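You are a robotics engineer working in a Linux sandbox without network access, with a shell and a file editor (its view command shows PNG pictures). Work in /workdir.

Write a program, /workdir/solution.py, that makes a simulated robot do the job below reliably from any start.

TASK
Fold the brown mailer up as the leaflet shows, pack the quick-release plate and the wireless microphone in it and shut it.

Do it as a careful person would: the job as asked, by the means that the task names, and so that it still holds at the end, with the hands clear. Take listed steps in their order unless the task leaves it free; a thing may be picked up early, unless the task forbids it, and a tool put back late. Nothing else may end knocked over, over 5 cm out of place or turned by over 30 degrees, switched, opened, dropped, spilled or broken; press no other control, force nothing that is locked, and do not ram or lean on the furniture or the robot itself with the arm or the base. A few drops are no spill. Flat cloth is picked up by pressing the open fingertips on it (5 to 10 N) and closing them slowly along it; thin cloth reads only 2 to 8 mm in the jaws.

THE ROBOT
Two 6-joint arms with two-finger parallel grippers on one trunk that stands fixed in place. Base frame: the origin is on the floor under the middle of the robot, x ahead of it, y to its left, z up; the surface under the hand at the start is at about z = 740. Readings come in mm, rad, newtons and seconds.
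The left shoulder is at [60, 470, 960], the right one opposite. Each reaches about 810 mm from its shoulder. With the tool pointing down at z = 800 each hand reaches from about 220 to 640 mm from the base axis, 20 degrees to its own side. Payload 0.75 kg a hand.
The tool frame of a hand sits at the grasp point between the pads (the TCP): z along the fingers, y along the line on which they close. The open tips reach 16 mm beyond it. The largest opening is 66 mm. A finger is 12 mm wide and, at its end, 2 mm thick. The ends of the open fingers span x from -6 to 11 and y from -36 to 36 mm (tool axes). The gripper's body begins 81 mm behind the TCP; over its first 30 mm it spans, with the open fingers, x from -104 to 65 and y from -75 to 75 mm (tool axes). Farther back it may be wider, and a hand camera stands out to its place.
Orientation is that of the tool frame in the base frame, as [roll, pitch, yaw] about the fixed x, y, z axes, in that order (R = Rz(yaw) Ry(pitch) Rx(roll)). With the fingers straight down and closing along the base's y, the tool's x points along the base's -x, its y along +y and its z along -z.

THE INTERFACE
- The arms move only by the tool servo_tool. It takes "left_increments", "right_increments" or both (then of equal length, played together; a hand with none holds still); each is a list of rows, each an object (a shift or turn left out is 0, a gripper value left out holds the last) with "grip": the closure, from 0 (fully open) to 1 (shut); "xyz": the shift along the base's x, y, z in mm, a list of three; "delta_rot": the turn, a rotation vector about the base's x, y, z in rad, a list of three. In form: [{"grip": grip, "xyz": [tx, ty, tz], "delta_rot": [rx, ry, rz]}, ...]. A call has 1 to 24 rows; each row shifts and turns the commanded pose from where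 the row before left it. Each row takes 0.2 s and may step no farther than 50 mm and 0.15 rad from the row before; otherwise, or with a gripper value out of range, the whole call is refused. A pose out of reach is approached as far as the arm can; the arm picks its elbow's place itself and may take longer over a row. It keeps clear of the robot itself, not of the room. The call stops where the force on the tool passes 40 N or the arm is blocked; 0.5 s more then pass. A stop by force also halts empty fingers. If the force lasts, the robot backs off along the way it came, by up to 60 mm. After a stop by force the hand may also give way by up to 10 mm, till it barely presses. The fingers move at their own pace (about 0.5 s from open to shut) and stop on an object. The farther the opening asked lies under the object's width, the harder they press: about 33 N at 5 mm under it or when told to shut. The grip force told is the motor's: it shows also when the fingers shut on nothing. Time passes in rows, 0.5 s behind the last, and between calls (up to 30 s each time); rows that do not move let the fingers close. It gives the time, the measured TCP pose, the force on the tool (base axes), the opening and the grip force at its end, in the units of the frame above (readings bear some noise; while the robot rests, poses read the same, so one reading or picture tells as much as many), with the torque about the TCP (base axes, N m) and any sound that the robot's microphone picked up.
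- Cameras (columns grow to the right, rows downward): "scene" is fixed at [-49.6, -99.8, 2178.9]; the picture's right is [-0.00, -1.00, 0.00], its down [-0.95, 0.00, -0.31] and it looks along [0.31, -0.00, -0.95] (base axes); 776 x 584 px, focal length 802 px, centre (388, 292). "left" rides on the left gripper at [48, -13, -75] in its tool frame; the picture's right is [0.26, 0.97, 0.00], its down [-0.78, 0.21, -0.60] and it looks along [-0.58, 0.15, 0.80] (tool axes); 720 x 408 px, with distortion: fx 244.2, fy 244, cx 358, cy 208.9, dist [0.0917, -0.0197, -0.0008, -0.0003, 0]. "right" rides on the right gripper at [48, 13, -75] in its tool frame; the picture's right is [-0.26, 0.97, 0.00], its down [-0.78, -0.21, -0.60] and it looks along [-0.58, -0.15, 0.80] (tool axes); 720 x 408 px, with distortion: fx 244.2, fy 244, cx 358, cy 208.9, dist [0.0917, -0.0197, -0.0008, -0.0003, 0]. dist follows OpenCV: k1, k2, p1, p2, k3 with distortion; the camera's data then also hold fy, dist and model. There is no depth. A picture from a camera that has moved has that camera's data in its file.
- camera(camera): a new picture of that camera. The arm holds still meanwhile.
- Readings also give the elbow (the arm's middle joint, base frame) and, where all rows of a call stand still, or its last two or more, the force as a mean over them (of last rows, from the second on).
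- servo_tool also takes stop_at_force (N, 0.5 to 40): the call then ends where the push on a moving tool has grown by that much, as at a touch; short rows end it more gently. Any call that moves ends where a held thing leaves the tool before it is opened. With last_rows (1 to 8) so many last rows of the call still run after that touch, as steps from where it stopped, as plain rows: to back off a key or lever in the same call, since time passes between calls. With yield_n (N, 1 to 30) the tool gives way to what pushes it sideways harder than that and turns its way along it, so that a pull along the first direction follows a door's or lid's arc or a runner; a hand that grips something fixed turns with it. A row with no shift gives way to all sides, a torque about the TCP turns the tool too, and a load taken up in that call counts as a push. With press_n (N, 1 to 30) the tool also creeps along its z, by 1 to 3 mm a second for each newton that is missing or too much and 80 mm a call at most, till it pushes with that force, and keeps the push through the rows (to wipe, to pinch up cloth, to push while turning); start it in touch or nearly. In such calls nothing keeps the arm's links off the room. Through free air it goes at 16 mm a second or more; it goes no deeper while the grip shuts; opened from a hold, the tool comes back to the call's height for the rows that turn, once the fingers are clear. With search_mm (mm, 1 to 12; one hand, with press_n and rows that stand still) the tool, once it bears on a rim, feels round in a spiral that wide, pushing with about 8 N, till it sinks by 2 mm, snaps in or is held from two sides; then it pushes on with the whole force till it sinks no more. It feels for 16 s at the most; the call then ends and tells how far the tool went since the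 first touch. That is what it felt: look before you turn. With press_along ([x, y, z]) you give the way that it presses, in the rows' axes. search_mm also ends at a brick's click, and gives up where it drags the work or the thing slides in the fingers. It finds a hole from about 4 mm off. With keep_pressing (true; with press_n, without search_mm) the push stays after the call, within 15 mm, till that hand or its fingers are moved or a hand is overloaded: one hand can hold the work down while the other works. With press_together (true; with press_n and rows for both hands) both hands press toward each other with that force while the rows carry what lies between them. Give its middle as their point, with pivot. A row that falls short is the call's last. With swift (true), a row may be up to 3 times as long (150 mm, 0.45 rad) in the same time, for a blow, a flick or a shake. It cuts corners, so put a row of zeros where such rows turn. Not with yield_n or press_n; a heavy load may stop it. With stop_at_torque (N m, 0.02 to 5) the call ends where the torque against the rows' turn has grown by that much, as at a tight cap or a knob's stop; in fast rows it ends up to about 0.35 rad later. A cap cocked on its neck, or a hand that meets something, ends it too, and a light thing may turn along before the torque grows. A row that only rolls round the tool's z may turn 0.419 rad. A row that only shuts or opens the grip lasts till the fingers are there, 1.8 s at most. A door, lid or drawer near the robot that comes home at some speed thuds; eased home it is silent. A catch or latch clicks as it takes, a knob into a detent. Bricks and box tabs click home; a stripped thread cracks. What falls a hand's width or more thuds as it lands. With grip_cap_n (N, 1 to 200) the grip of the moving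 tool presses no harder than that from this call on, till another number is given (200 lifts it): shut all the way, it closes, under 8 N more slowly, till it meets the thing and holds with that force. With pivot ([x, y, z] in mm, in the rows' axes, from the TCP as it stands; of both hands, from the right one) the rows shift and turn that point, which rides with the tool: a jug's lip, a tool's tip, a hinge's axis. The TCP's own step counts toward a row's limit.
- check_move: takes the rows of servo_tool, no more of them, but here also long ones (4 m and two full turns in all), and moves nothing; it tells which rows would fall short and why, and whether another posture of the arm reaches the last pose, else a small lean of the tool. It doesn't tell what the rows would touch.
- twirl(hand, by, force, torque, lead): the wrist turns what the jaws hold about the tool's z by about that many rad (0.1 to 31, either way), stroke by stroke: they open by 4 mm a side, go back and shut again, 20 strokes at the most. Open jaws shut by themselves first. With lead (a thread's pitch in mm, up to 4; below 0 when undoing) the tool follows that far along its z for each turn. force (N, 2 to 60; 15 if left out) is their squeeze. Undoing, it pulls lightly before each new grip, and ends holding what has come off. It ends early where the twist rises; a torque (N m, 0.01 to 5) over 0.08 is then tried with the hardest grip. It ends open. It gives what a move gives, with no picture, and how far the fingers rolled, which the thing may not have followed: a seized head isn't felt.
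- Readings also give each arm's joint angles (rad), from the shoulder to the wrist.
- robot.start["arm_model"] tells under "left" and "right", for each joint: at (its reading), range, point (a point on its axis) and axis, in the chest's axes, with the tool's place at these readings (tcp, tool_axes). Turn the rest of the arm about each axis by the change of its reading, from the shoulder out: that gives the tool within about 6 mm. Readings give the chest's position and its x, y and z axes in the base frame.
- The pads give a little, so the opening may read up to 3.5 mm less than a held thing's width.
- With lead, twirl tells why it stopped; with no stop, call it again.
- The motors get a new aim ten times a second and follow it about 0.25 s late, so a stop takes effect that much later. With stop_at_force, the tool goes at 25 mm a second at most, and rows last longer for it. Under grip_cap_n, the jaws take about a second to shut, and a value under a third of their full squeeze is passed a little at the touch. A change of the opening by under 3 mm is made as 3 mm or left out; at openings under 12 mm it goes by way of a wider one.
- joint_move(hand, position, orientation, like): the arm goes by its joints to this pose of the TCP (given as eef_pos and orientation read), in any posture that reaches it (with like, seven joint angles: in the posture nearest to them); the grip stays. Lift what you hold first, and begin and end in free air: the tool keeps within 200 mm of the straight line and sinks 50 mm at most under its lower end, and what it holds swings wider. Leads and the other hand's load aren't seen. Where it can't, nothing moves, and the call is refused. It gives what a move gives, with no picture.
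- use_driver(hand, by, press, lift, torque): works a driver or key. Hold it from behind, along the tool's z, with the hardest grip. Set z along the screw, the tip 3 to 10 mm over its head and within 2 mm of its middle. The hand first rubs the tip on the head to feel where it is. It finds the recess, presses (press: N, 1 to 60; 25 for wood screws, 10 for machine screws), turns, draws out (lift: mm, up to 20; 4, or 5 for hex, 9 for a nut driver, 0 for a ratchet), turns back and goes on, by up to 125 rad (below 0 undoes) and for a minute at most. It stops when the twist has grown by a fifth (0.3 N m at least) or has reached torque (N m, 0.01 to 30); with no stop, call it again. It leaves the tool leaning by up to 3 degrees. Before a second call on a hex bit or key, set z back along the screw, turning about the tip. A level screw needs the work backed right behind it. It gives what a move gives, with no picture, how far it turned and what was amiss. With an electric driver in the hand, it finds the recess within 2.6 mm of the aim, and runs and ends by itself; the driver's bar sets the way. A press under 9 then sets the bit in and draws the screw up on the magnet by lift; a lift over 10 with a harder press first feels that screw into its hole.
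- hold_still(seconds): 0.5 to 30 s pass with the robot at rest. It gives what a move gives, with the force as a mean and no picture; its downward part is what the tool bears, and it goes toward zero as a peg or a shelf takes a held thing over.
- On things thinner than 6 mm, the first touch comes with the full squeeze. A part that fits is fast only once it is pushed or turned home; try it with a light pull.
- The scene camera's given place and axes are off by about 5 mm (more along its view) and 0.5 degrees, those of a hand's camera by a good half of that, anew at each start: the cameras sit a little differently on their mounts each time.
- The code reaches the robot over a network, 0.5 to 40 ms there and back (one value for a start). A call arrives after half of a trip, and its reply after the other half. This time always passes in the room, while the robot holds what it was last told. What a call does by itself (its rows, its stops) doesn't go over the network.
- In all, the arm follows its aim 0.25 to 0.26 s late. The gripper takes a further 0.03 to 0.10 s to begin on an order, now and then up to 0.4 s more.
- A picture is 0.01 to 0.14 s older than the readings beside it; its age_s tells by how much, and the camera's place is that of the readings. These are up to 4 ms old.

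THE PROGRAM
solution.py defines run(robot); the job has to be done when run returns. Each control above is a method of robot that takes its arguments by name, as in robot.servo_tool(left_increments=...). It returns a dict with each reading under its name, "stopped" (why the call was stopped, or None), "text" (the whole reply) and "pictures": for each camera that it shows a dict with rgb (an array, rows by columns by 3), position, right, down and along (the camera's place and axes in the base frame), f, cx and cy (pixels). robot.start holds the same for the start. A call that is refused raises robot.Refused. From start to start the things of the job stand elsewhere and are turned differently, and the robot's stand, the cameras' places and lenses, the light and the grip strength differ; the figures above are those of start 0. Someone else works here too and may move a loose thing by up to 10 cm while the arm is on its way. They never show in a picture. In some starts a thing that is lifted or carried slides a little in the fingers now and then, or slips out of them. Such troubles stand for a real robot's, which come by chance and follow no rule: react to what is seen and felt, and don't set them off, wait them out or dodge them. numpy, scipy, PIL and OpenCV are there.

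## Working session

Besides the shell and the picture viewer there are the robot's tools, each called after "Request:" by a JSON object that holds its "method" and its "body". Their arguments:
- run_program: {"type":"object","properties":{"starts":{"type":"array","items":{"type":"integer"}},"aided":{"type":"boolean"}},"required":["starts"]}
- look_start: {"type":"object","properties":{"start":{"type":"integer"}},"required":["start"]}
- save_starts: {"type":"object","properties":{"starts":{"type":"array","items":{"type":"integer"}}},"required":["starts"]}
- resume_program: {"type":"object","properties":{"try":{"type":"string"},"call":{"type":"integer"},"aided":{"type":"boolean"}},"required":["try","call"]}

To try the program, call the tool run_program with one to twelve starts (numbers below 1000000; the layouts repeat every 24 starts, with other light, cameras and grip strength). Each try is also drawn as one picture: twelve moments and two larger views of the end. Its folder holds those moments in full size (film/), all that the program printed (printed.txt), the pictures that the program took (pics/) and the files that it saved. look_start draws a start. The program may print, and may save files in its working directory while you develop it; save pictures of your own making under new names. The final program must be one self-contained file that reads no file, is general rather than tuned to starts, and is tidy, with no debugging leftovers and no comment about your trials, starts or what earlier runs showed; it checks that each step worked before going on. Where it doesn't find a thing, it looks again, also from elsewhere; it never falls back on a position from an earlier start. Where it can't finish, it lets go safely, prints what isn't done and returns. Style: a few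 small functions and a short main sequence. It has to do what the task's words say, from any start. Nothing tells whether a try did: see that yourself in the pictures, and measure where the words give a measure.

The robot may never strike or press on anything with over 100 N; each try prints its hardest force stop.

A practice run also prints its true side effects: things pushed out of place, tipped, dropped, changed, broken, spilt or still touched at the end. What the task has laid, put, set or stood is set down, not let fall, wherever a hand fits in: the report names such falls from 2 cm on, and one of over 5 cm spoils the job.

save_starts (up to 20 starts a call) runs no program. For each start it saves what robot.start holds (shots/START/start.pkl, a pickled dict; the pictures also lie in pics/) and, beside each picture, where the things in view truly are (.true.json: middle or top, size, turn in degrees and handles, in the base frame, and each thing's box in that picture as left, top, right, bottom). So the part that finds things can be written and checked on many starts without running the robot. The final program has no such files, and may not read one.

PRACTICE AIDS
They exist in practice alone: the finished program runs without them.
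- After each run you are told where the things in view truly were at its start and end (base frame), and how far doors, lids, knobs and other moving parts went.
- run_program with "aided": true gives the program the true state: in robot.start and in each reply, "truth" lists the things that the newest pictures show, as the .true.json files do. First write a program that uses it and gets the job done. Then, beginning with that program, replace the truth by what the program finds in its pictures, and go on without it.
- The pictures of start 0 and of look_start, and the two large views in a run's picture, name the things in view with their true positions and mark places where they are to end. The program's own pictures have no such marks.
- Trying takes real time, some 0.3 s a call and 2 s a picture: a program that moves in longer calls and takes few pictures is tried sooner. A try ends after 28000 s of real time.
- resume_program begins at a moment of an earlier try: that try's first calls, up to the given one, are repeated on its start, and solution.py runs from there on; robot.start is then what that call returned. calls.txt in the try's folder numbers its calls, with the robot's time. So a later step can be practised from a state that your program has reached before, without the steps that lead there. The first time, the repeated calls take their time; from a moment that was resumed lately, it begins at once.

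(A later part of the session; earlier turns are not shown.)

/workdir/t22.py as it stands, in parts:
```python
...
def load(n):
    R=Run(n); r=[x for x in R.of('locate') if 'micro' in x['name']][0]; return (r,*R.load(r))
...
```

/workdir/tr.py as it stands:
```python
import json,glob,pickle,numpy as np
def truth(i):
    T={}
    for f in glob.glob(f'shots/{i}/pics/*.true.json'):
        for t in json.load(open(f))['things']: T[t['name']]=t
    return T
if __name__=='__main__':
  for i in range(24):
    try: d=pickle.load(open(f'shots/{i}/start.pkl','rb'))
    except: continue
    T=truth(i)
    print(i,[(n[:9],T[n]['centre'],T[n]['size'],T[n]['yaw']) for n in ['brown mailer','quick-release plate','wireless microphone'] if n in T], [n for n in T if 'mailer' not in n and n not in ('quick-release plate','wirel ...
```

```bash
cd /workdir; for d in runs/078_start*; do echo $d; grep -A45 '# lockR' $d/log.txt | grep -E 'pic|close_side|click|roll_over' | sed -e 's/L-1 //; s/lw1 //; s/lt1 //; s/lo1 //; s/li2[0-9] //; s/   pic [0-9]*//; s/    \. [0-9]* //' | tr '\n' '|' | sed -e 's/|roll_over/\n   /g; s/|close_side/\n   cs/g' | tail -n +3 | cut -c1-150; done
```

```text
runs/078_start115
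    r[-1,2,2] | F84 B85 lfe97 lbe94 rbe95 ro91 rt6 ri32 F [7.4, 8.5, -1.2]
    r[-4,7,1] | F84 B85 lfe99 lbe96 rbe108 ro92 rt20 ri43 F [-5.9, -16.6, 6.7]
    r[-9,12,-1] | F84 B85 lfe99 lbe96 rfe103 rbe104 ro91 rt49 ri43 F [-3.8, -11.7, 6.4]
    r[-10,10,-4] | F85 B85 lfe99 lbe96 rfe98 rbe98 ro91 rt69 ri43 F [-4.5, -11.7, 5.6]
    r[-7,5,-5]w41.3 | F85 B85 lfe99 lbe96 rfe89 rbe89 ro87 rt86 ri43 F [-7.2, -10.6, 4.9]
    r[-1,1,-1] 
   cs r[1,4,3]w8.8 [398.0, 6.0, 741.0] -89.0  F85 B86 lfe99 lbe95 rfe90 rbe90 ro90 rt72 ri108
   cs r[2,4,5]w8.8 [398.0, 6.0, 741.0] -90.0  F85 B86 lfe99 lbe95 rfe90 rbe90 ro90 rt79 ri101|   ! 427  click, click|
runs/078_start135
runs/078_start139
    r[-3,2,0] | F88 B85 lfe98 lbe93 rfe90 rbe90 ro90 rt4 ri26 F [9.4, 9.5, -3.3]
    r[-4,6,0]w42.6 | F88 B85 lfe100 lbe94 rfe90 rbe91 ro90 rt18 ri40 F [-6.3, -15.0, 6.2]
    r[-9,12,-1] | F88 B85 lfe101 lbe95 rfe91 rbe91 ro90 rt48 ri40 F [-4.2, -12.3, 6.1]
    r[-9,10,-3] | F88 B85 lfe101 lbe95 rfe91 rbe91 ro90 rt69 ri40 F [-5.9, -11.8, 6.5]
    r[-8,5,-4] | F88 B85 lfe101 lbe95 rfe89 rbe89 ro87 rt88 ri40 F [-6.9, -9.4, 4.6]
    r[-2,2,1] 
   cs r[0,5,4]w8.6 [404.0, 4.0, 741.0] -89.0  F88 B86 lfe97 lbe91 rfe90 rbe90 ro90 rt74 ri106|   ! 423  click, click|
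runs/078_start146
    r[-2,3,0] | F87 B86 lfe96 lbe95 rbe90 rw1 ro90 rt4 ri26 F [8.8, 9.3, -3.5]
    r[-4,8,0]w42.9 | F87 B86 lfe97 lbe96 rbe91 rw1 ro90 rt24 ri39 F [-5.2, -15.6, 7.1]
    r[-9,14,-1] | F87 B87 lfe98 lbe96 rfe90 rbe90 rw1 ro90 rt52 ri41 F [-2.9, -9.6, 5.9]
    r[-9,12,-3] | F87 B87 lfe98 lbe96 rfe90 rbe90 rw1 ro90 rt71 ri41 F [-5.2, -10.3, 5.8]
    r[-7,6,-4] | F87 B87 lfe98 lbe96 rfe89 rbe89 rw1 ro87 rt85 ri45 F [-5.7, -8.7, 5.5]
    r[0,4,1]w34.6 
   cs r[1,5,5]w8.6 [393.0, 5.0, 741.0] -91.0  F87 B87 lfe94 lbe92 rfe90 rbe90 ro90 rt69 ri111|   ! 385  click, click|
runs/078_start152
    r[-2,3,1] | F86 B85 lfe98 lbe93 rfe90 rbe90 ro90 rt4 ri26 F [6.0, 8.1, -3.4]
    r[-3,10,1] | F86 B86 lfe102 lbe97 rfe91 rbe91 ro90 rt15 ri40 F [-6.4, -13.8, 6.5]
    r[-5,13,0] | F87 B86 lfe102 lbe97 rfe93 rbe92 ro90 rt47 ri41 F [-2.4, -11.2, 6.6]
    r[-6,11,-2] | F87 B86 lfe102 lbe97 rfe92 rbe91 ro90 rt68 ri41 F [-2.2, -9.2, 6.7]
    r[-7,6,-3]w41.4 | F87 B86 lfe102 lbe97 rfe89 rbe89 ro87 rt86 ri44 F [-4.3, -6.8, 5.1]
    r[0,5,1] 
   cs r[2,6,5]w8.9 [401.0, 3.0, 741.0] -93.0  F88 B87 lfe98 lbe93 rfe90 rbe90 ro90 rt72 ri108|   ! 499  click, click|
runs/078_start154
    r[-2,3,3] | F84 B84 lfe95 lbe91 rfe93 rbe93 ro91 rt8 ri36 F [7.0, 8.2, -1.9]
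    r[-4,10,2] | F84 B84 lfe96 lbe92 rfe108 rbe107 ro92 rt21 ri47 F [-4.4, -11.7, 6.5]
    r[-9,14,-2] | B84 lfe96 lbe92 rfe104 rbe104 ro92 rt44 ri48 F [-3.1, -10.2, 5.1]
    r[-10,11,-4] | B84 lfe96 lbe92 rfe100 rbe100 ro91 rt60 ri48 F [-6.0, -10.0, 6.4]
    r[-7,6,-3] | F84 B84 lfe96 lbe92 rfe90 rbe90 ro90 rt78 ri47 F [-7.3, -8.2, 3.4]
    r[-2,1,-1] 
   cs r[0,3,1]w8.8 [397.0, 2.0, 742.0] -90.0  F85 B84 lfe96 lbe92 rfe90 rbe90 ro90 rt70 ri110
   cs r[0,3,3]w9.0 [397.0, 2.0, 741.0] -91.0  F85 B85 lfe97 lbe92 rfe90 rbe90 ro90 rt76 ri104|
runs/078_start159
    r[-2,3,2] | F89 B85 lfe96 lbe91 rbe90 rw1 ro90 rt6 ri31 F [6.9, 9.0, -2.6]
    r[-4,9,2]w42.9 | F89 B85 lfe101 lbe95 rfe90 rbe91 rw1 ro90 rt19 ri42 F [-5.7, -14.1, 5.6]
    r[-9,14,-1] | F90 B85 lfe102 lbe95 rfe90 rbe90 rw1 ro90 rt48 ri42 F [-2.8, -10.8, 6.4]
    r[-9,12,-2] | F90 B85 lfe102 lbe95 rfe90 rbe90 rw1 ro90 rt66 ri42 F [-4.6, -10.9, 6.4]
    r[-7,7,-4]w41.1 | F90 B85 lfe102 lbe95 rfe89 rbe89 rw1 ro87 rt87 ri41 F [-5.8, -9.1, 4.5]
    r[-1,4,2] 
   cs r[0,5,6]w8.9 [400.0, 11.0, 741.0] -91.0  F90 B86 lfe100 lbe92 rfe90 rbe90 ro90 rt70 ri110|   ! 440  click, click|
runs/078_start91
    r[-2,2,-3] | F84 B81 lfe99 lbe95 rfe90 rbe90 ro90 rt3 ri23 F [8.7, 9.6, -3.9]
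    r[-6,10,-1] | F85 B82 lfe110 lbe104 rfe105 rbe98 ro91 rt6 ri24 F [-7.7, -13.7, 3.2]
    r[-5,11,1] | F85 B82 lfe110 lbe104 rfe121 rbe106 ro92 rt28 ri32 F [-4.4, -15.6, 9.4]
    r[-5,10,2] | F85 B83 lfe110 lbe104 rfe119 rbe106 ro92 rt67 ri30 F [-5.9, -14.3, 11.6]
    r[-3,9,8] | F85 B83 lfe110 lbe104 rfe111 rbe102 ro92 rt74 ri29 F [-8.4, -13.4, 15.8]
    r[-1,5,2] 
   cs r[-1,8,3]w8.6 [399.0, 18.0, 742.0] -93.0  F85 B83 lfe101 lbe95 rfe90 rbe90 ro90 rt69 ri111
   cs r[-1,5,2]w8.4 [399.0, 15.0, 741.0] -94.0  F85 B83 lfe98 lbe92 rfe90 rbe90 ro90 rt68 ri112|
```

```bash
cd /workdir; cat t31.py; echo ------; cat t32.py; echo -----; cat mkvar.py; for r in 079 080; do for d in runs/${r}_start*; do echo -n "${d##*start}: "; for s in lockR lockL; do grep -A22 "# $s" $d/log.txt | grep -E 'roll_over|click|look' | sed -n '2,6p' | sed -e 's/    \. [0-9]* roll_over //; s/   ! [0-9]* *//' | cut -c1-22| tr '\n' ' '; echo -n ' || '; done; echo; done; done
```

```text
exec(open('dev/lib.py').read())
ims=[]
for s in ('91','115','154'):
    R=Run('078_start'+s)
    for r in R.of('roll')[1:2]:
        rig,V,th,p,F=R.load(r); th.pose[:]=p; th.folds.update(F); print(s,p,fstr(F))
        ims+=[draw(v,[th]) for v in V[:2]]
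sheet(ims,2,'v/a.png',(640,362))
------
exec(open('dev/lib.py').read())
import re
for d in sorted(glob.glob('runs/'+sys.argv[1]+'_start*')):
    R=Run(d[5:]); L=open(d+'/log.txt').read(); print(d)
    for k,r in enumerate(R.of('roll')[:int(sys.argv[2])]):
        rig,V,th,p,F=R.load(r); bel=th.pose.copy(); th.pose[:]=p; th.folds.update(F); v=V[0]; arm=v.mount
        gap=0 if k==0 else 44
        def tip(n):
            place,ax=arm.tool_pose(v.q); eye=v.calibrated[0]; Rn=rotation(n[3:]); place=Rn@(place-eye)+eye+n[:3]; ax=Rn@ax
            out=[]
            for x in(-6,4):
                t=place+ax@[x,gap/2,16]; out.append(rotation(-p[2]*Z)@(t-[*p[:2],TABLE]))
            return np.array(out)
        t0=tip(np.zeros(6))
        knobs=[(v.nudge,i,s) for i,s in enumerate(np.repeat([3,.015],3))]; w,_=refine([v],th,knobs); t1=tip(v.nudge)
        o,t,i=(F.get('right '+n,0) for n in('outer','top','inner')); knee=np.array([98.2+63.1*cos(o)+6.7*cos(o+t),1.5+63.1*sin(o)+6.7*sin(o+t)]); a=o+t+i
        M=np.array([[cos(a),sin(a)],[sin(a),-cos(a)]])
        print('  ',k,'slid',(rotation(-p[2]*Z)@np.r_[(p-bel)[:2],0])[:2],'%.1f'%np.degrees(p[2]-bel[2]),'%3.0f %3.0f %3.0f'%(o,t,i),'read tip',t0[1],'d,off',M@(t0[1,[0,2]]-knee),M@(t0[0,[0,2]]-knee),'seen',M@(t1[1,[0,2]]-knee),'%.2f'%share(w),'F%.0f B%.0f'%(F.get('front',0),F.get('back',0)))
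-----
s=open('src/e_steps.py').read()
def fn(n):
    i=s.index('def '+n+'('); return s[i:s.index('\n\n\n',i)]+'\n'
b=fn('roll_over').replace(', 10)',', 10+DV)').replace(', 10, ',', 10+DV, ').replace('    def go(',"    DV=(0,-3.5,3.5)[(int(abs(rig.robot.start['left_eef_pos'][0])*10)+(hand=='left'))%3]; log('  variant',hand,DV)\n    def go(")
b=b.replace('(94, 80,','(94-.5*DV, 80+.8*DV,').replace('(90, 78,','(90-.5*DV, 78+.8*DV,').replace('(85, 74,','(85-.5*DV, 74+.8*DV,')
open('dev/var.py','w').write(b)
135: r[-2,1,-2]  r[-1,4,4]  r[-9,15,-2]  r[1,1,2]  click, click  || l[0,-1,-1]  l[-2,-3,4]  l[-10,-15,-3]  l[2,-2,1]  click, click  || 
154: r[-2,0,-2]  r[-1,3,3]  r[-11,14,-2]  r[0,1,0]  click, click  || l[-1,-1,-1]  l[-1,-4,3]  l[-10,-15,-1]  l[0,-1,0]  click, click  || 
160: r[-1,0,-3]  r[-1,4,5]  r[-11,13,-3]  r[0,0,0]  click, click  || l[-2,0,-3]  l[0,-4,4]  l[-9,-15,-2]  l[2,-1,1]  click, click  || 
161: r[-1,1,-2]  r[0,3,3]  r[-9,16,-2]  r[0,3,1]  click, click  || l[-3,-2,-2]  l[-1,-3,3]  l[-8,-15,-2]  l[1,-3,1]  click, click  || 
162: r[-3,3,-1]  r[-2,2,3]  r[-9,13,-1]  r[-1,2,2]  click, click  || l[-3,-2,-3]  l[-2,-3,2]  l[-12,-16,-4]  l[0,-1,-2]  click, click  || 
164: r[-2,0,-3]  r[-1,4,5]  r[-10,15,-3]  r[0,1,0]  click, click  || l[-2,0,-2]  l[-2,-5,4]  l[-10,-14,-2]  l[-1,-1,1]  click, click  || 
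165: r[-2,0,-2]  r[-1,3,3]  r[-9,14,-3]  r[1,1,2]  click, click  || l[-2,0,-1]  l[-1,-5,4]  l[-10,-14,-3]  l[-1,0,-2]  click, click  || 
166: r[-3,1,-3]  r[-2,4,4]  r[-10,14,-3]  r[0,1,0]  click, click  || l[-1,-2,-2]  l[-1,-2,0]  l[-9,-16,-4]  l[0,-3,1]w34.3  click, click  || 
167: r[-2,0,-2]  r[-2,4,4]  r[-9,15,-1]  r[0,2,0]  click, click  || l[-2,0,-2]  l[-1,-4,3]  l[-8,-14,-4]  l[1,-1,1]w31.3  click, click  || 
168: r[-2,0,-3]  r[-1,6,4]  r[-10,14,-3]  r[-1,2,-2]  click, click  || l[-1,-2,0]  l[-1,-2,3]  l[-10,-14,-2]  l[-2,-1,-1]  click, click  || 
169: r[-2,1,-2]  r[-1,4,4]  r[-10,15,-2]  r[0,2,2]  click, click  || l[-1,-1,0]  l[-1,-3,3]  l[-9,-15,-1]  l[0,-2,2]  click, click  || 
91: r[-2,-1,-3]  r[-1,4,3]  r[-12,15,-4]  r[-1,-1,-3]  click, click  || l[-1,-2,-1]  l[-1,-4,4]  l[-9,-16,-2]  l[1,-1,0]w31.7  click, click  || 
170: r[-3,1,-1]  r[-1,4,4]  r[-10,14,-3]  r[-1,2,0]  click, click  || l[-1,-1,-3]  l[0,-2,0]  l[-9,-15,-4]  l[-1,-1,-2]  click, click  || 
171: r[-2,0,-4]  r[0,6,5]  r[-10,15,-4]  r[0,1,-1]  click, click  || l[-3,0,-2]  l[-1,-3,4]  l[-10,-12,-3]  l[-2,-1,-1]  click, click  || 
172: r[-2,0,-3]  r[-2,1,2]  r[-10,13,-3]  r[-1,2,1]  click, click  || l[-2,-1,-3]  l[-1,-3,3]  l[-9,-15,-3]  l[-1,-2,-1]  click, click  || 
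173: r[-1,2,-1]  r[0,3,3]  r[-10,15,-2]  r[0,3,-1]  click, click  || l[-1,-2,-2]  l[-1,-3,2]  l[-9,-15,-2]  l[0,-2,-1]  click, click  || 
174: r[-2,1,-1]  r[-1,4,5]  r[-9,15,-2]  r[0,1,1]  click, click  || l[-1,0,-1]  l[-1,-3,4]  l[-10,-14,-3]  l[1,-1,0]w31.4  click, click  || 
175: r[-2,1,-2]  r[-2,5,4]  r[-10,16,-3]  r[-1,2,-1]  click, click  || l[-2,-1,0]  l[0,-4,5]  l[-8,-14,-1]  l[0,-1,2]w31.9  click, click  || 
176: r[-2,1,-2]  r[-2,4,4]  r[-10,14,-2]  r[-2,2,0]w34.6  click, click  || l[-3,-1,-3]  l[-1,-5,4]  l[-10,-13,-2]  l[-1,-2,-1]  click, click  || 
177: r[-2,1,-2]  r[-1,3,3]  r[-10,16,-3]  r[-2,2,-1]  click, click  || l[-2,-1,-3]  l[-1,-3,3]  l[-9,-14,-2]  l[0,-2,1]  click, click  || 
178: r[-1,1,-3]  r[-1,4,3]  r[-9,13,-1]  r[0,1,-1]w31.9  click, click  || l[-1,0,-1]  l[-1,-5,4]  l[-11,-16,-2]  l[1,-1,2]  click, click  || 
179: r[-3,1,-1]  r[-2,4,4]  r[-9,16,-2]  r[-1,2,0]  click, click  || l[-1,0,-1]  l[-1,-1,1]  l[-8,-14,-2]  l[0,-2,-1]w34.7  click, click  || 
180: r[-2,2,-2]  r[-1,2,2]  r[-8,14,-2]  r[-1,2,-1]  click, click  || l[-2,0,-2]  l[-1,-2,1]  l[-9,-14,-2]  l[0,-2,0]  click, click  || 
181: r[-2,1,-2]  r[-1,3,2]  r[-8,15,-2]  r[-2,2,-1]  click, click  || l[-1,-1,-3]  l[-1,-3,2]  l[-9,-15,-3]  l[0,-3,1]w34.8  click, click  || 
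```

```bash
cd /workdir; export OMP_NUM_THREADS=1 OPENBLAS_NUM_THREADS=1; timeout 500 python3 t32.py 078 4 2>&1 | cut -c1-200
```

```text
runs/078_start115
   0 slid [-0.2 -0. ] 0.0  90   4  24 read tip [96.2 -7.6 77.7] d,off [6.1 2.3] [6.1 2.2] seen [6.4 3.1] 0.26 F84 B84
   1 slid [-4.2  1.1] 0.1  91   6  32 read tip [95.8 -5.6 81.1] d,off [8.2 5.6] [10.2  8.4] seen [9.2 6.3] 0.40 F84 B85
   2 slid [-6.3 -0.1] -0.8  92  20  43 read tip [89.2 -5.6 78.1] d,off [7.4 4.6] [8.1 7.8] seen [7.9 4.3] 0.34 F84 B85
   3 slid [-6.3 -0.7] -1.0  91  49  43 read tip [ 78.7 -10.1  72.3] d,off [12.7  4.2] [12.  8.] seen [13.   3.1] 0.27 F84 B85
runs/078_start135
runs/078_start139
   0 slid [-2.9  1.1] 0.3  90   1  23 read tip [ 96.9 -10.2  78.5] d,off [6.9 2.1] [6.9 2. ] seen [6.4 3.7] 0.23 F88 B85
   1 slid [-7.3  3.1] 0.7  90   4  26 read tip [98.8 -9.4 79.5] d,off [6.4 5.5] [8.6 7.9] seen [7.  5.6] 0.40 F88 B85
   2 slid [-9.1  2. ] 0.0  90  18  40 read tip [92.6 -9.7 77.3] d,off [5.9 3.8] [6.9 7. ] seen [6.1 3.1] 0.27 F88 B85
   3 slid [-9.7  1.6] -0.3  90  48  40 read tip [ 81.9 -13.2  72.4] d,off [10.9  3.2] [10.3  7. ] seen [11.5  2.4] 0.23 F88 B85
runs/078_start146
   0 slid [-1.4 -0.6] 0.3  90   2  23 read tip [96.  -8.5 78.5] d,off [7.2 1.8] [7.2 1.7] seen [7.3 1.3] 0.26 F86 B86
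   1 slid [-6.4  2.3] 0.9  90   4  26 read tip [97.2 -8.6 79.3] d,off [7.  3.9] [9.2 6.4] seen [9.8 5.9] 0.41 F87 B86
   2 slid [-7.6  1.2] 0.2  90  24  39 read tip [89.6 -8.5 77.3] d,off [7.7 3.6] [8.3 6.8] seen [7.9 4.8] 0.31 F87 B86
   3 slid [-8.   0.6] -0.0  90  52  41 read tip [ 78.4 -13.3  72. ] d,off [13.8  4.2] [12.8  8. ] seen [14.3  4.4] 0.27 F87 B87
runs/078_start152
   0 slid [-1.2 -0.2] 0.2  90   1  23 read tip [96.4 -8.1 79.4] d,off [8.2 1.6] [8.2 1.5] seen [8.8 2.9] 0.21 F86 B85
   1 slid [-6.3  1.1] 0.4  90   4  26 read tip [97.2 -7.  80.7] d,off [8.1 4.7] [10.6  7. ] seen [8.5 4.4] 0.43 F86 B85
   2 slid [-10.7   0.6] -0.6  90  15  40 read tip [91.  -7.1 78.8] d,off [8.4 3.5] [9.8 6.6] seen [8.7 3.4] 0.41 F86 B86
   3 slid [-11.1   0.6] -0.7  90  47  41 read tip [83.1 -9.3 73.5] d,off [9.8 4. ] [9.3 7.8] seen [9.9 3.6] 0.25 F87 B86
runs/078_start154
   0 slid [-0.5  0.7] 0.1  90   6  28 read tip [95.5 -8.8 78.1] d,off [6.5 2.6] [6.5 2.5] seen [6.4 3.3] 0.24 F84 B83
   1 slid [-3.2  1.5] 0.5  91   8  36 read tip [93.6 -7.2 82.1] d,off [9.9 5.4] [11.5  8.4] seen [10.5  4.6] 0.49 F84 B84
   2 slid [-3.6  1.3] -0.0  92  21  47 read tip [83.1 -8.5 79.4] d,off [12.8  4.5] [13.2  7.9] seen [13.7  3.7] 0.30 F84 B84
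   3 slid [-3.6  1.2] -0.0  92  44  48 read tip [ 73.8 -14.2  72. ] d,off [17.7  4. ] [16.8  7.8] seen [18.6  2.8] 0.28 F0 B84
runs/078_start159
   0 slid [-1.8  2.3] 0.3  90   3  23 read tip [ 96.4 -10.8  78.8] d,off [7.2 2.6] [7.2 2.6] seen [7.7 3.9] 0.23 F89 B84
   1 slid [-4.7  3.5] 0.7  90   6  31 read tip [96.3 -9.3 81. ] d,off [8.2 5.3] [10.2  8.1] seen [8.4 4.6] 0.38 F89 B85
   2 slid [-8.8  2.3] -0.4  90  19  42 read tip [89.5 -9.3 78.7] d,off [9.  3.9] [9.9 7.1] seen [9.4 3.7] 0.32 F89 B85
   3 slid [-9.4  1.9] -0.7  90  48  42 read tip [ 80.3 -13.2  72.3] d,off [12.5  3.4] [11.8  7.2] seen [13.2  2.4] 0.24 F90 B85
runs/078_start91
   0 slid [-5.1  1.8] 0.2  88   1  22 read tip [100.2 -11.1  77.1] d,off [5.3 2.4] [5.3 2.4] seen [5.6 3.6] 0.23 F84 B80
   1 slid [-10.4   3.3] 0.5  90   3  23 read tip [102.6  -9.9  75.9] d,off [1.9 6.7] [4.5 8.9] seen [2.  5.2] 0.46 F84 B81
   2 slid [-19.7   1.3] -0.6  91   6  24 read tip [99.9 -9.9 76. ] d,off [2.1 5.8] [4.6 8. ] seen [2.2 4.4] 0.47 F85 B82
   3 slid [-19.7   1.3] -0.6  92  28  32 read tip [94.  -9.6 74.4] d,off [0.5 4.3] [1.7 8. ] seen [1.  4.4] 0.34 F85 B82
```

```bash
cd /workdir; diff <(sed -n '/side walls/,/the items/p' runs/078_start91/solution.py) <(sed -n '/side walls/,/the items/p' solution.py); diff <(sed -n '/- arms/,/- things/p' runs/078_start91/solution.py) <(sed -n '/- arms/,/- things/p' solution.py); for r in 075 076; do for d in runs/${r}_start*; do echo -n "${d##*start}: "; for s in lockR lockL; do grep -A22 "# $s" $d/log.txt | grep -E 'roll_over|click|look' | sed -n '2,6p' | sed -e 's/    \. [0-9]* roll_over //; s/   ! [0-9]* *//' | cut -c1-22| tr '\n' ' '; echo -n ' || '; done; echo; done; done
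```

```text
31c31
<     up = [(0, 35, 42, 1), (10, 48, 40, 3), (25, 50, 38, 3), (45, 50, 36, 3), (65, 52, 34, 3), (80, 54, 33, 4), (90, 55, 32, 6)]
---
>     up = [(0, 35, 46, 1, 8), (10, 48, 42, 3, 4), (25, 50, 38, 3), (45, 50, 36, 3), (65, 52, 34, 3), (80, 54, 33, 4), (90, 55, 32, 6)]
33c33
<     rig.move(box.paths(hand, under(0, 27, 80, off=22), under(0, 27, 55, off=14), under(0, 27, 48, off=10)), step=16)
---
>     rig.move(box.paths(hand, under(0, 21, 80, off=16), under(0, 21, 60, off=14), under(0, 21, 48, off=11)), step=16)
39c39
<     return Aim(np.array([u, 2, z]) - axes @ [10, 0, -21], axes, gap, 0, -press * Z)
---
>     return Aim(np.array([u, 1 + gap / 16, z]) - axes @ [10, 0, -21], axes, gap, 0, -press * Z)
46c46
<     rig.move(box.paths(hand, on_ears(98, 61, 40, 10), on_ears(96, 55, 14, 12), on_ears(96, 54, 8, 12)), squeeze=5.3)
---
>     rig.move(box.paths(hand, on_ears(98, 59, 40, 11), on_ears(96, 52, 14, 14), on_ears(96, 51, 8, 14)), squeeze=5.3)
104a105,133
> def straddle(rig, box, hands):
>     rig.enter(box.paths(hands, on_rim(110, 33, lean=0), on_rim(14, lean=0), on_crest(68)))
>     rig.move(box.paths(hands, on_rim(16, 33, lean=0)), step=16)
> 
> 
> def hold_sides(rig, box, hands):
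>     straddle(rig, box, hands)
>     rig.pinch(box.paths(hands, on_rim(16, lean=0)))
> 
> 
> def free_sides(rig, box, hands):
>     rig.move(box.paths(hands, on_rim(14, lean=0), on_rim(14, 33, lean=0), on_rim(100, 33, lean=0)), step=20, squeeze=8)
>     rig.rest()
> 
> 
> def slide_box(rig, box, goal):
>     """Slides the box by its locked sides."""
>     hold_sides(rig, box, HANDS)
>     for box.pose[:] in np.linspace(box.pose, goal, 5)[1:]:
>         rig.move(box.paths(HANDS, on_rim(16, lean=0)))
>     free_sides(rig, box, HANDS)
> 
> 
> def seat_again(rig, box, hand):
>     straddle(rig, box, hand)
>     seat_tabs(rig, box, hand)
>     rig.rest(hand)
> 
> 
122,124c151
<     rig.enter(box.paths(helper, on_rim(110, 33, lean=0), on_rim(14, lean=0)))
<     rig.move(box.paths(helper, on_rim(16, 33, lean=0)), step=16)
<     rig.pinch(box.paths(helper, on_rim(16, lean=0)))
---
>     hold_sides(rig, box, helper)
131,132c158
<     rig.move(box.paths(helper, on_rim(14, lean=0), on_rim(14, 33, lean=0), on_rim(100, 33, lean=0)), step=20, squeeze=8)
<     rig.rest()
---
>     free_sides(rig, box, helper)
139a166
>     roll = roll_second_side if box.folds[other(hand) + " top"] else roll_first_side
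141,143c168,171
<     for _ in range(5):
<         attempt(rig, roll_second_side if box.folds[other(hand) + " top"] else roll_first_side, box, hand)
<         stood += look(rig, box, {hand + " outer": 90}, shapes[:1] if clicked(rig) else shapes) < 15
---
>     for _ in range(6):
>         attempt(rig, seat_again if stood else roll, box, hand)
>         stands = look(rig, box, {hand + " outer": 90}, shapes[:1] if clicked(rig) else shapes) < 15
>         stood = stands * (stood + 1)
100: r[-2,1,-2]  r[-2,2,0]  r[-7,12,0]  r[0,3,1]  click, click  || l[-2,-1,-3]  l[-2,-3,1]  l[-11,-14,-3]  l[-1,-1,-2]  click, click  || 
101: r[-2,2,-1]  r[-1,2,0]  r[-5,10,0]  r[0,4,1]w34.6  click, click  || l[-2,-1,-1]  l[-2,-1,1]  l[-10,-14,-2]  l[0,-1,0]w34.6  click, click  || 
103: r[-2,1,-2]  r[-2,2,1]  r[-6,11,0]  r[0,5,3]  click, click  || l[-2,-1,-2]  l[-1,-2,1]  l[-11,-15,-2]  l[-1,-2,0]  click, click  || 
112: r[-2,1,-3]  r[-1,2,0]  r[-8,14,-2]  r[-1,3,0]  click, click  || l[-2,-1,-2]  l[-1,-4,3]  l[-10,-15,-3]  l[-1,-2,-1]  click, click  || 
113:  ||  || 
58: r[-1,0,-2]  r[-2,3,2]  r[-9,14,-2]  r[-1,1,-1]w34.6  click, click  || l[-1,0,-1]  l[-1,-5,4]  l[-10,-15,-1]  l[2,0,2]  click, click  || 
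68: r[-3,2,-2]  r[-2,3,1]  r[-10,17,-4]  r[-1,3,1]  click, click  || l[-1,-2,-2]  l[-1,-4,3]  l[-12,-16,-1]  l[-1,-2,0]  click, click  || 
90: r[0,2,-1]  r[-1,2,0]  r[-7,14,-2]  r[-1,1,0]  click, click  || l[-2,-1,-3]  l[0,-4,3]  l[-10,-16,-3]  l[0,-2,-2]  click, click  || 
91: r[-3,1,-3]  r[-2,2,3]  r[-11,13,-2]  r[-2,-1,-2]   ||  || 
93: r[-1,2,-3]  r[-1,3,2]  r[-8,12,-1]  r[0,3,0]  click, click  || l[0,0,-2]  l[-1,-1,2]  l[-11,-13,-2]  l[1,-2,0]  click, click  || 
94: r[-2,1,-3]  r[-1,2,2]  r[-9,14,-2]  r[-1,2,0]   ||  || 
95: r[-2,1,-3]  r[-2,3,4]  r[-10,15,-2]  r[-1,2,-2]w34.8  click, click  || l[-2,0,-3]  l[-1,-4,4]  l[-9,-13,-3]  l[0,-2,0]  click, click  || 
113: r[-1,1,-2]  r[-1,3,2]  r[-8,14,-1]  r[0,4,1]w31.9    look 0.47 0.27 0.23   || l[-2,-1,-2]  l[-1,-2,3]  l[-13,-15,-3]  l[1,-2,1]w31.9    look 0.47 0.40 0.38   || 
122: r[-2,0,-2]  r[-1,3,3]  r[-10,14,-2]  r[-1,1,-1]w34.3    look 0.46 0.29 0.27   || l[-2,0,-2]  l[-1,-5,4]  l[-9,-14,-2]  l[0,-1,0]    look 0.44 0.49 0.41   || 
127: r[-2,0,-3]  r[-1,5,4]  r[-10,14,-2]  r[-1,1,-2]    look 0.53 0.26 0.25   || l[-2,0,-2]  l[-1,-4,4]  l[-11,-15,-3]  l[-2,1,-1]    look 0.52 0.50 0.44   || 
135: r[-1,1,-1]  r[-1,3,2]  r[-6,13,1]  r[0,3,0]w34.6    look 0.28 0.45 0.38   ||  || 
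140: r[-2,1,-2]  r[-2,2,1]  r[-7,14,0]  r[-1,5,2]    look 0.41 0.28 0.26   || l[-3,-1,-2]  l[-2,-4,4]  l[-12,-17,-4]  l[0,-1,0]    look 0.48 0.44 0.45   || 
141: r[-2,1,-2]  r[-2,2,0]  r[-7,11,-1]  r[0,3,1]    look 0.46 0.25 0.25   || l[-2,-1,-1]  l[-1,-5,3]  l[-9,-15,-1]  l[-1,-3,0]w34.4    look 0.52 0.43 0.40   || 
91: r[-3,2,-2]  r[-2,2,-1]  r[-8,11,-1]  r[0,2,-1]    look 0.22 0.50 0.47   ||  || 
94: r[-3,0,-2]  r[-2,1,2]  r[-9,14,-4]  r[0,2,1]    look 0.47 0.31 0.31   || l[-2,-1,-1]  l[-1,-4,5]  l[-8,-13,-1]  l[-2,-1,-2]    look 0.52 0.43 0.40   || 
```

```bash
cd /workdir; python3 - <<'E'
import pickle,json
R=pickle.load(open('runs/080_start170/rec.pkl','rb'))
r=[x for x in R if x['step']=='lockL'][-1]
for k,v in r['T'].items():
    if 'left' in k or k=='brown mailer': print(k,v)
for s in (184,186): print(json.load(open(f'runs/081_start{s}/pics/000_left.json')) if __import__('os').path.exists(f'runs/081_start{s}/pics/000_left.json') else __import__('os').listdir(f'runs/081_start{s}/pics')[:5])
E
cat dev/var.py | head -30; cat smoke.py; cat mock2.py; cat ed.py
```

```text
brown mailer {'name': 'brown mailer', 'centre': [392.0, 2.0, 741.0], 'size': [196.0, 123.0, 3.0], 'yaw': -89.0, 'tilt': 0, 'foot_top_z': [740.0, 743.0]}
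brown mailer left lid wing {'name': 'brown mailer left lid wing', 'centre': [455.0, 113.0, 865.0], 'handles': [[455.0, 136.0, 878.0]], 'moves': 'turns', 'axis': [0.03, 0.0, 1.0], 'pivot': [455.0, 90.0, 863.0], 'now': 0.3, 'shut_open': [90.0, 0.0]}
brown mailer left wall top {'name': 'brown mailer left wall top', 'centre': [391.0, 97.0, 805.0], 'moves': 'turns', 'axis': [1.0, 0.01, 0.0], 'pivot': [391.0, 101.0, 804.0], 'now': 80.0, 'shut_open': [90.0, 0.0]}
brown mailer left front ear {'name': 'brown mailer left front ear', 'centre': [356.0, 97.0, 772.0], 'handles': [[378.0, 97.0, 768.0]], 'moves': 'turns', 'axis': [0.01, 0.0, -1.0], 'pivot': [329.0, 96.0, 774.0], 'now': 89.5, 'shut_open': [90.0, 0.0]}
brown mailer left outer wall {'name': 'brown mailer left outer wall', 'centre': [391.0, 100.0, 773.0], 'moves': 'turns', 'axis': [1.0, 0.01, 0.0], 'pivot': [391.0, 100.0, 741.0], 'now': 89.6, 'shut_open': [90.0, 0.0]}
brown mailer left inner wall {'name': 'brown mailer left inner wall', 'centre': [391.0, 93.0, 775.0], 'handles': [[391.0, 93.0, 751.0]], 'moves': 'turns', 'axis': [1.0, 0.01, 0.0], 'pivot': [391.0, 94.0, 806.0], 'now': 99.3, 'shut_open': [90.0, 0.0]}
brown mailer left back ear {'name': 'brown mailer left back ear', 'centre': [425.0, 97.0, 772.0], 'handles': [[403.0, 97.0, 769.0]], 'moves': 'turns', 'axis': [0.02, 0.0, 1.0], 'pivot': [453.0, 97.0, 774.0], 'now': 89.5, 'shut_open': [90.0, 0.0]}
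{'position': [359.7, 217.9, 1087.3], 'right': [-0.2568, 0.9664, 0.0117], 'down': [0.7817, 0.2005, 0.5905], 'along': [0.5683, 0.1607, -0.807], 'f': 244.2, 'cx': 358.0, 'cy': 208.9, 'fy': 244.0, 'dist': [0.0917, -0.0197, -0.0008, -0.0003, 0], 'model': 'radial', 'age_s': 0.033}
{'position': [343.4, 135.9, 1050.1], 'right': [-0.2548, 0.9669, 0.0126], 'down': [0.782, 0.1984, 0.5908], 'along': [0.5688, 0.1605, -0.8067], 'f': 244.2, 'cx': 358.0, 'cy': 208.9, 'fy': 244.0, 'dist': [0.0917, -0.0197, -0.0008, -0.0003, 0], 'model': 'radial', 'age_s': 0.024}
import os,random
CASES=[(None,190,None),(150,None,(340,80,-120)),(None,125,None),(60,105,None),(None,50,(440,-60,-65)),(120,5,None),(None,160,None),(None,None,(350,-70,-110)),(100,None,None),(None,75,None),(20,140,None),(None,None,None)]
def slot():
    for k in range(12):
        try: os.mkdir('/workdir/v/slots/%d'%k); return k
        except FileExistsError: pass
        except Exception: break
    return random.SystemRandom().randrange(12)
VS={}
_lay_in=lay_in
def lay_in(rig,box,hand,item):
    u=VS.pop(hand,None)
    if u is None: return _lay_in(rig,box,hand,item)
    lean=pick_up(rig,box,hand,item); at=lambda *st,gap=33: box.paths(hand,*(over(z,lean,gap,u) for u,z in st))
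    carry(rig,hand,at((240,19),(190,95),(u,95)),30); rig.move(at((u,95),(u,95),gap=60)); log('  FORCED drop at',u); raise Snag('forced drop')
_shift_item=shift_item
def shift_item(rig,box,action,items,hand):
    if action is pack and hand=='left':
        VS['left'],VS['right'],VS['box']=c=CASES[slot()]; log('  CASE',c); print('CASE',c)
    if action is pack and hand=='right' and VS['box']:
        x,y,a=VS['box']; attempt(rig,slide_box,box,np.array([x,y,np.radians(a)])); box.pose[:]=SPOTS['packing']; look(rig,box,{})
    _shift_item(rig,box,action,items,hand)
"""Runs solution.py as built on a fake robot that follows commands; vision is stubbed below the hook's wrappers. argv: snag rate"""
import pickle,sys,os,json,numpy as np
src=open('/workdir/solution.py').read(); os.makedirs('/tmp/smoke',exist_ok=True); start=pickle.load(open('/workdir/shots/13/start.pkl','rb')); os.chdir('/tmp/smoke')
RATE=float(sys.argv[1]) if len(sys.argv)>1 else 0; rnd=np.random.default_rng(int(sys.argv[2]) if len(sys.argv)>2 else 0)
stub='''
def places(views,t,*a): yield 1,np.array([300.,-20,-1.3])
def sightings(views,blank,doubt): return [(v,*v.pose(),np.eye(6)) for v in views]
def locate(v,t,avoid): list(avoid); t.pose[:]=(480,300*(1 if 'plate' in t.name else -1),.4); return 1
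def search(v,t,k,*a): return np.zeros(len(k))
def refine(v,t,k,*a): return np.ones(100),0
def scan(*a): pass
_ag=agreement
def agreement(v,t): _ag(v,t); return 1
'''
k=src.index('# ---------------------------------------------------------------- looking about'); G={}; exec(src[:k]+stub+src[k:],G); R=G['Rotation']
class Robot:
    class Refused(Exception): pass
    def __init__(s):
        s.start=start; s.t=0; s.n=0; s.arms={h:G['Arm'](h,start) for h in G['HANDS']}; s.P={h:list(G['read_pose'](start,h)) for h in s.arms}; s.g=dict.fromkeys(s.arms,66.)
    def reply(s,stop=None):
        s.n+=1; s.t+=1; r=dict(stopped=stop,text='',time=s.t,heard='click, click' if s.n%7==0 else None)
        for h,a in s.arms.items():
            a.q=a.inverse(*s.P[h],a.q)[0]; p,M=a.forward(a.q+G['SAG']*a.loads(a.q))[:2]
            r.update({h+'_eef_pos':p.tolist(),h+'_orientation':R.from_matrix(M).as_euler('xyz').tolist(),h+'_joint angles':np.insert(a.q,2,0).tolist(),h+'_finger_force':30,h+'_width':45 if abs(s.g[h]-33)<.1 else max(s.g[h],8)})
        return r
    def joint_move(s,**k):
        json.dumps(k); h=k['hand']; s.P[h]=[np.array(k['position']),R.from_euler('xyz',k['orientation']).as_matrix()]; s.arms[h].q=np.delete(k['like'],2); return s.reply()
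    def servo_tool(s,**k):
        json.dumps(k); L={len(v) for m,v in k.items() if 'incr' in m}; assert len(L)==1 and 0<min(L)<25,L; assert set(k)<={'left_increments','right_increments','grip_cap_n'}
        for h in s.arms:
            for row in k.get(h+'_increments',[]):
                assert np.linalg.norm(row['xyz'])<=50 and np.linalg.norm(row['delta_rot'])<=.15
                s.P[h]=[s.P[h][0]+row['xyz'],R.from_rotvec(row['delta_rot']).as_matrix()@s.P[h][1]]; s.g[h]=66*(1-row['grip']); s.arms[h].q=s.arms[h].inverse(*s.P[h],s.arms[h].q)[0]
        return s.reply(rnd.choice(['force','stopped in row 1 (right hand): the held thing left the tool']) if rnd.random()<RATE else None)
    def camera(s,camera):
        p=dict(start['pictures'][camera])
        if camera in s.arms: a=s.arms[camera]; x,M=s.P[camera]; C=M@a.lens[1]; p.update(position=x+M@a.lens[0],right=C[:,0],down=C[:,1],along=C[:,2])
        return dict(pictures={camera:p},truth=[])
if os.path.exists('log.txt') and 'class Spy' not in src: os.remove('log.txt')
r=Robot(); G['run'](r); print('calls',r.n); os.system("grep -v '^    \\.' log.txt 2>/dev/null | grep -v 'look\\|touch\\|^#' | cut -c1-150 | tail -12")
"""kinematic dry run: python3 mock2.py [layout]"""
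import pickle,sys,glob,time,os
exec(''.join(open(f).read() for f in sorted(glob.glob('/workdir/src/[a-f]_*.py'))))
sys.path.insert(0,'dev'); import shape
from tr import truth
np.set_printoptions(suppress=True,precision=1,linewidth=170)
N=int(sys.argv[1]) if len(sys.argv)>1 else 13; low={}; WORK=[]
import json; LEAF=json.load(open('dev/leaf.json'))
class Mock:
    class Refused(Exception): pass
    def __init__(s): s.start=pickle.load(open(f'shots/{N}/start.pkl','rb')); s.t=0; s.n=0; s.pics=0
    def reply(s):
        r=dict(stopped=None,text='',time=s.t,heard='click, click' if s.n%int(os.environ.get('CLICK',13))==0 else ''); s.n+=1
        for h,a in rig.arms.items():
            p,R=a.forward(a.q)[:2]; r.update({h+'_eef_pos':p,h+'_orientation':Rotation.from_matrix(R).as_euler('xyz'),h+'_joint angles':np.insert(a.q,2,0),h+'_ft_force':NONE,h+'_finger_force':30,h+'_width':45 if a.goal.gap==33 else max(a.goal.gap,8)})
        return r
    def joint_move(s,hand,position,orientation,like):
        a=rig.arms[hand]; s.t+=1.5
        for t in np.linspace(0,1,14): check({hand:(blend(a.q,np.delete(like,2),t),a.goal.gap)},False)
        return s.reply()
    def servo_tool(s,**k):
        n=max(len(v) for m,v in k.items() if 'incr' in m); s.t+=.5+.2*n
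        for i in range(n): check({h:Q[h].pop(0) for h in HANDS if h+'_increments' in k},True)
        return s.reply()
Q={h:[] for h in HANDS}; _cmd=Arm.command
def command(a,pose):
    r=_cmd(a,pose); h=[k for k in HANDS if rig.arms[k] is a][0]; Q[h].append((a.q,pose.gap)); e=np.linalg.norm(a.tool_pose(a.q)[0]-pose.place)
    if e>1: note('IK'+h[0],-e,'')
    if pose.place[2]<960 and abs(pose.place[1])<230 and (np.any(pose.push) or pose.gap<1): WORK.append(a.q)
    return r
Arm.command=command
def note(k,v,tag):
    if v<low.get(k,(999,))[0]: low[k]=(v,tag)
def grid(n):
    o=np.array(box.panels[n].outline,float); e=np.concatenate([np.linspace(a,b,5) for a,b in zip(o,np.roll(o,1,0))]); c=o.mean(0); e=np.concatenate([c+(e-c)*k for k in(1,.5)]); return np.c_[e,0*e[:,0]]
def check(now,servo):
    S={h:now.get(h,(a.q,a.goal.gap)) for h,a in rig.arms.items()}; P={h:rig.arms[h].forward(S[h][0])[:2] for h in HANDS}; G={h:1-S[h][1]/66 for h in HANDS}
    C={h:shape.cloud(h,G[h])@P[h][1].T+P[h][0] for h in HANDS}
    if np.linalg.norm(P['left'][0]-P['right'][0])<330:
        d,i,n,h=min((*shape.who(h,G[h],*P[h],C[o][::2]),h) for h,o in(HANDS,HANDS[::-1])); note('hands',d,f'{h[0]}.{n}/{shape.NAMES[2*i//125]}')
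    ax,org=box.frames(); names=list(box.panels)
    for h in now:
        c=C[h]; q=S[h][0]; k=h[0]; note('plat'+k,np.maximum(c[:,0]-176,c[:,2]-838).min(),''); note('low'+k,c[1000:,2].min()-740,'')
        lim=rig.arms[h].limits; j=np.minimum(q-lim[:,0],lim[:,1]-q); note('lim'+k,j.min()*100,f'J{j.argmin()+1}'); note('elb'+k,q[2]*35,'')
        if servo: note('J5'+k,abs(q[4])*60,'')
        for li,(lx,ly,lyaw) in LEAF.items():
            uv=(c[:,:2]-[lx,ly])@turn(Z,lyaw)[:2,:2]; d=np.maximum.reduce([(-96+(c[:,2]-740)/1.37-uv[:,1])*.8,np.abs(uv[:,0])-210,c[:,2]-1005]); note('leaf'+k,d.min(),f"{li}.{shape.NAMES[d.argmin()//125]}@{c[d.argmin()].round()}")
        for n in names:
            if n in WATCH or not servo:
                i=names.index(n); X_=GR[n]@ax[i].T+org[i]
                if X_[:,2].max()>760 and np.linalg.norm(X_.mean(0)-P[h][0])<330: d,_,w=shape.who(h,G[h],*P[h],X_,body=servo and WATCH[n]); note(k+':'+n+('' if servo else '(swing)'),d+5,w)
class V:
    def __init__(s,rig,c): rig.robot.pics+=1
View=V; T=truth(N); box,items=make_things(); GR={n:grid(n) for n in box.panels}; WATCH={}
def places(*a): yield 1,(*T['brown mailer']['centre'][:2],np.radians(T['brown mailer']['yaw']))
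support=lambda *a: 1
def locate(v,t,*a):
    n=t.name[4:].replace('micro','wireless micro'); t.pose[:]=(*T[n]['centre'][:2],np.radians(T[n]['yaw'])); return 1
calibrate=lambda *a: [None]*20
def track(*a): return 1
search=lambda *a: 0
fit=agreement=lambda *a: 1
refine=lambda *a: (np.ones(100),0)
Rig.touch=lambda s,p: s.move(p)
rig=Rig(Mock())
if __name__=='__main__':
    only=sys.argv[2:] 
    for name,(_,step,*args) in zip('survey parkL parkR line back front earsR earsL inner lockR lockL packL packR tuck wings lower shut'.split(),steps(items)):
        f=lambda: (step(rig,box,*args),name in('packR','lockR') and tour(rig,SURVEY))
        ups=['back','lid','tuck','left wing','right wing','front']
        WATCH={n:False for n in ups if name in('far','pryF','front','inner','packL','packR')}|{n:True for n in ups if name in('earsR','earsL','lockR','lockL','tuck','wings')}
        if name=='front': WATCH.pop('front')
        if name.startswith('ears') or name[:4]=='lock': WATCH.update({n:False for n in ups[1:5]})
        f(); w=' '.join(f"{k}({t})={v-5*(':' in k):.0f}".replace('()','') for k,(v,t) in low.items() if v<(40 if "leaf" in k or k=="hands" or "lim" in k and name[:4]=="lock" else 15)); low.clear()
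        if w: print(name,w)
        if only and name==only[0]: break
    print('time',round(rig.robot.t),'calls',rig.robot.n,'pics',rig.robot.pics); np.save('v/work.npy',WORK)
def sub(f,a,b):
    s=open(f).read(); assert s.count(a)==1,(f,a,s.count(a)); open(f,'w').write(s.replace(a,b))
def cut(f,a,b,new):
    s=open(f).read(); i=s.index(a); j=s.index(b,i) if b else len(s); open(f,'w').write(s[:i]+new+s[j:])
A,B,C,D,E,F,H=['/workdir/'+f for f in('src/a_base.py','src/b_arm.py','src/c_things.py','src/d_see.py','src/e_steps.py','src/f_main.py','dev/hook.py')]
```

Request:
{"method": "save_starts", "body": {"starts": [184,186,91,135,154,194,195,196,197,198,199,200]}}

```text
shots/184: start.pkl, pics/000_scene.true.json, pics/000_right.true.json, pics/000_left.true.json
shots/186: start.pkl, pics/000_scene.true.json, pics/000_right.true.json, pics/000_left.true.json
shots/91: start.pkl, pics/000_scene.true.json, pics/000_right.true.json, pics/000_left.true.json
shots/135: start.pkl, pics/000_scene.true.json, pics/000_right.true.json, pics/000_left.true.json
shots/154: start.pkl, pics/000_scene.true.json, pics/000_right.true.json, pics/000_left.true.json
shots/194: start.pkl, pics/000_scene.true.json, pics/000_right.true.json, pics/000_left.true.json
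shots/195: start.pkl, pics/000_scene.true.json, pics/000_right.true.json, pics/000_left.true.json
shots/196: start.pkl, pics/000_scene.true.json, pics/000_right.true.json, pics/000_left.true.json
shots/197: start.pkl, pics/000_scene.true.json, pics/000_right.true.json, pics/000_left.true.json
shots/198: start.pkl, pics/000_scene.true.json, pics/000_right.true.json, pics/000_left.true.json
shots/199: start.pkl, pics/000_scene.true.json, pics/000_right.true.json, pics/000_left.true.json
shots/200: start.pkl, pics/000_scene.true.json, pics/000_right.true.json, pics/000_left.true.json
```

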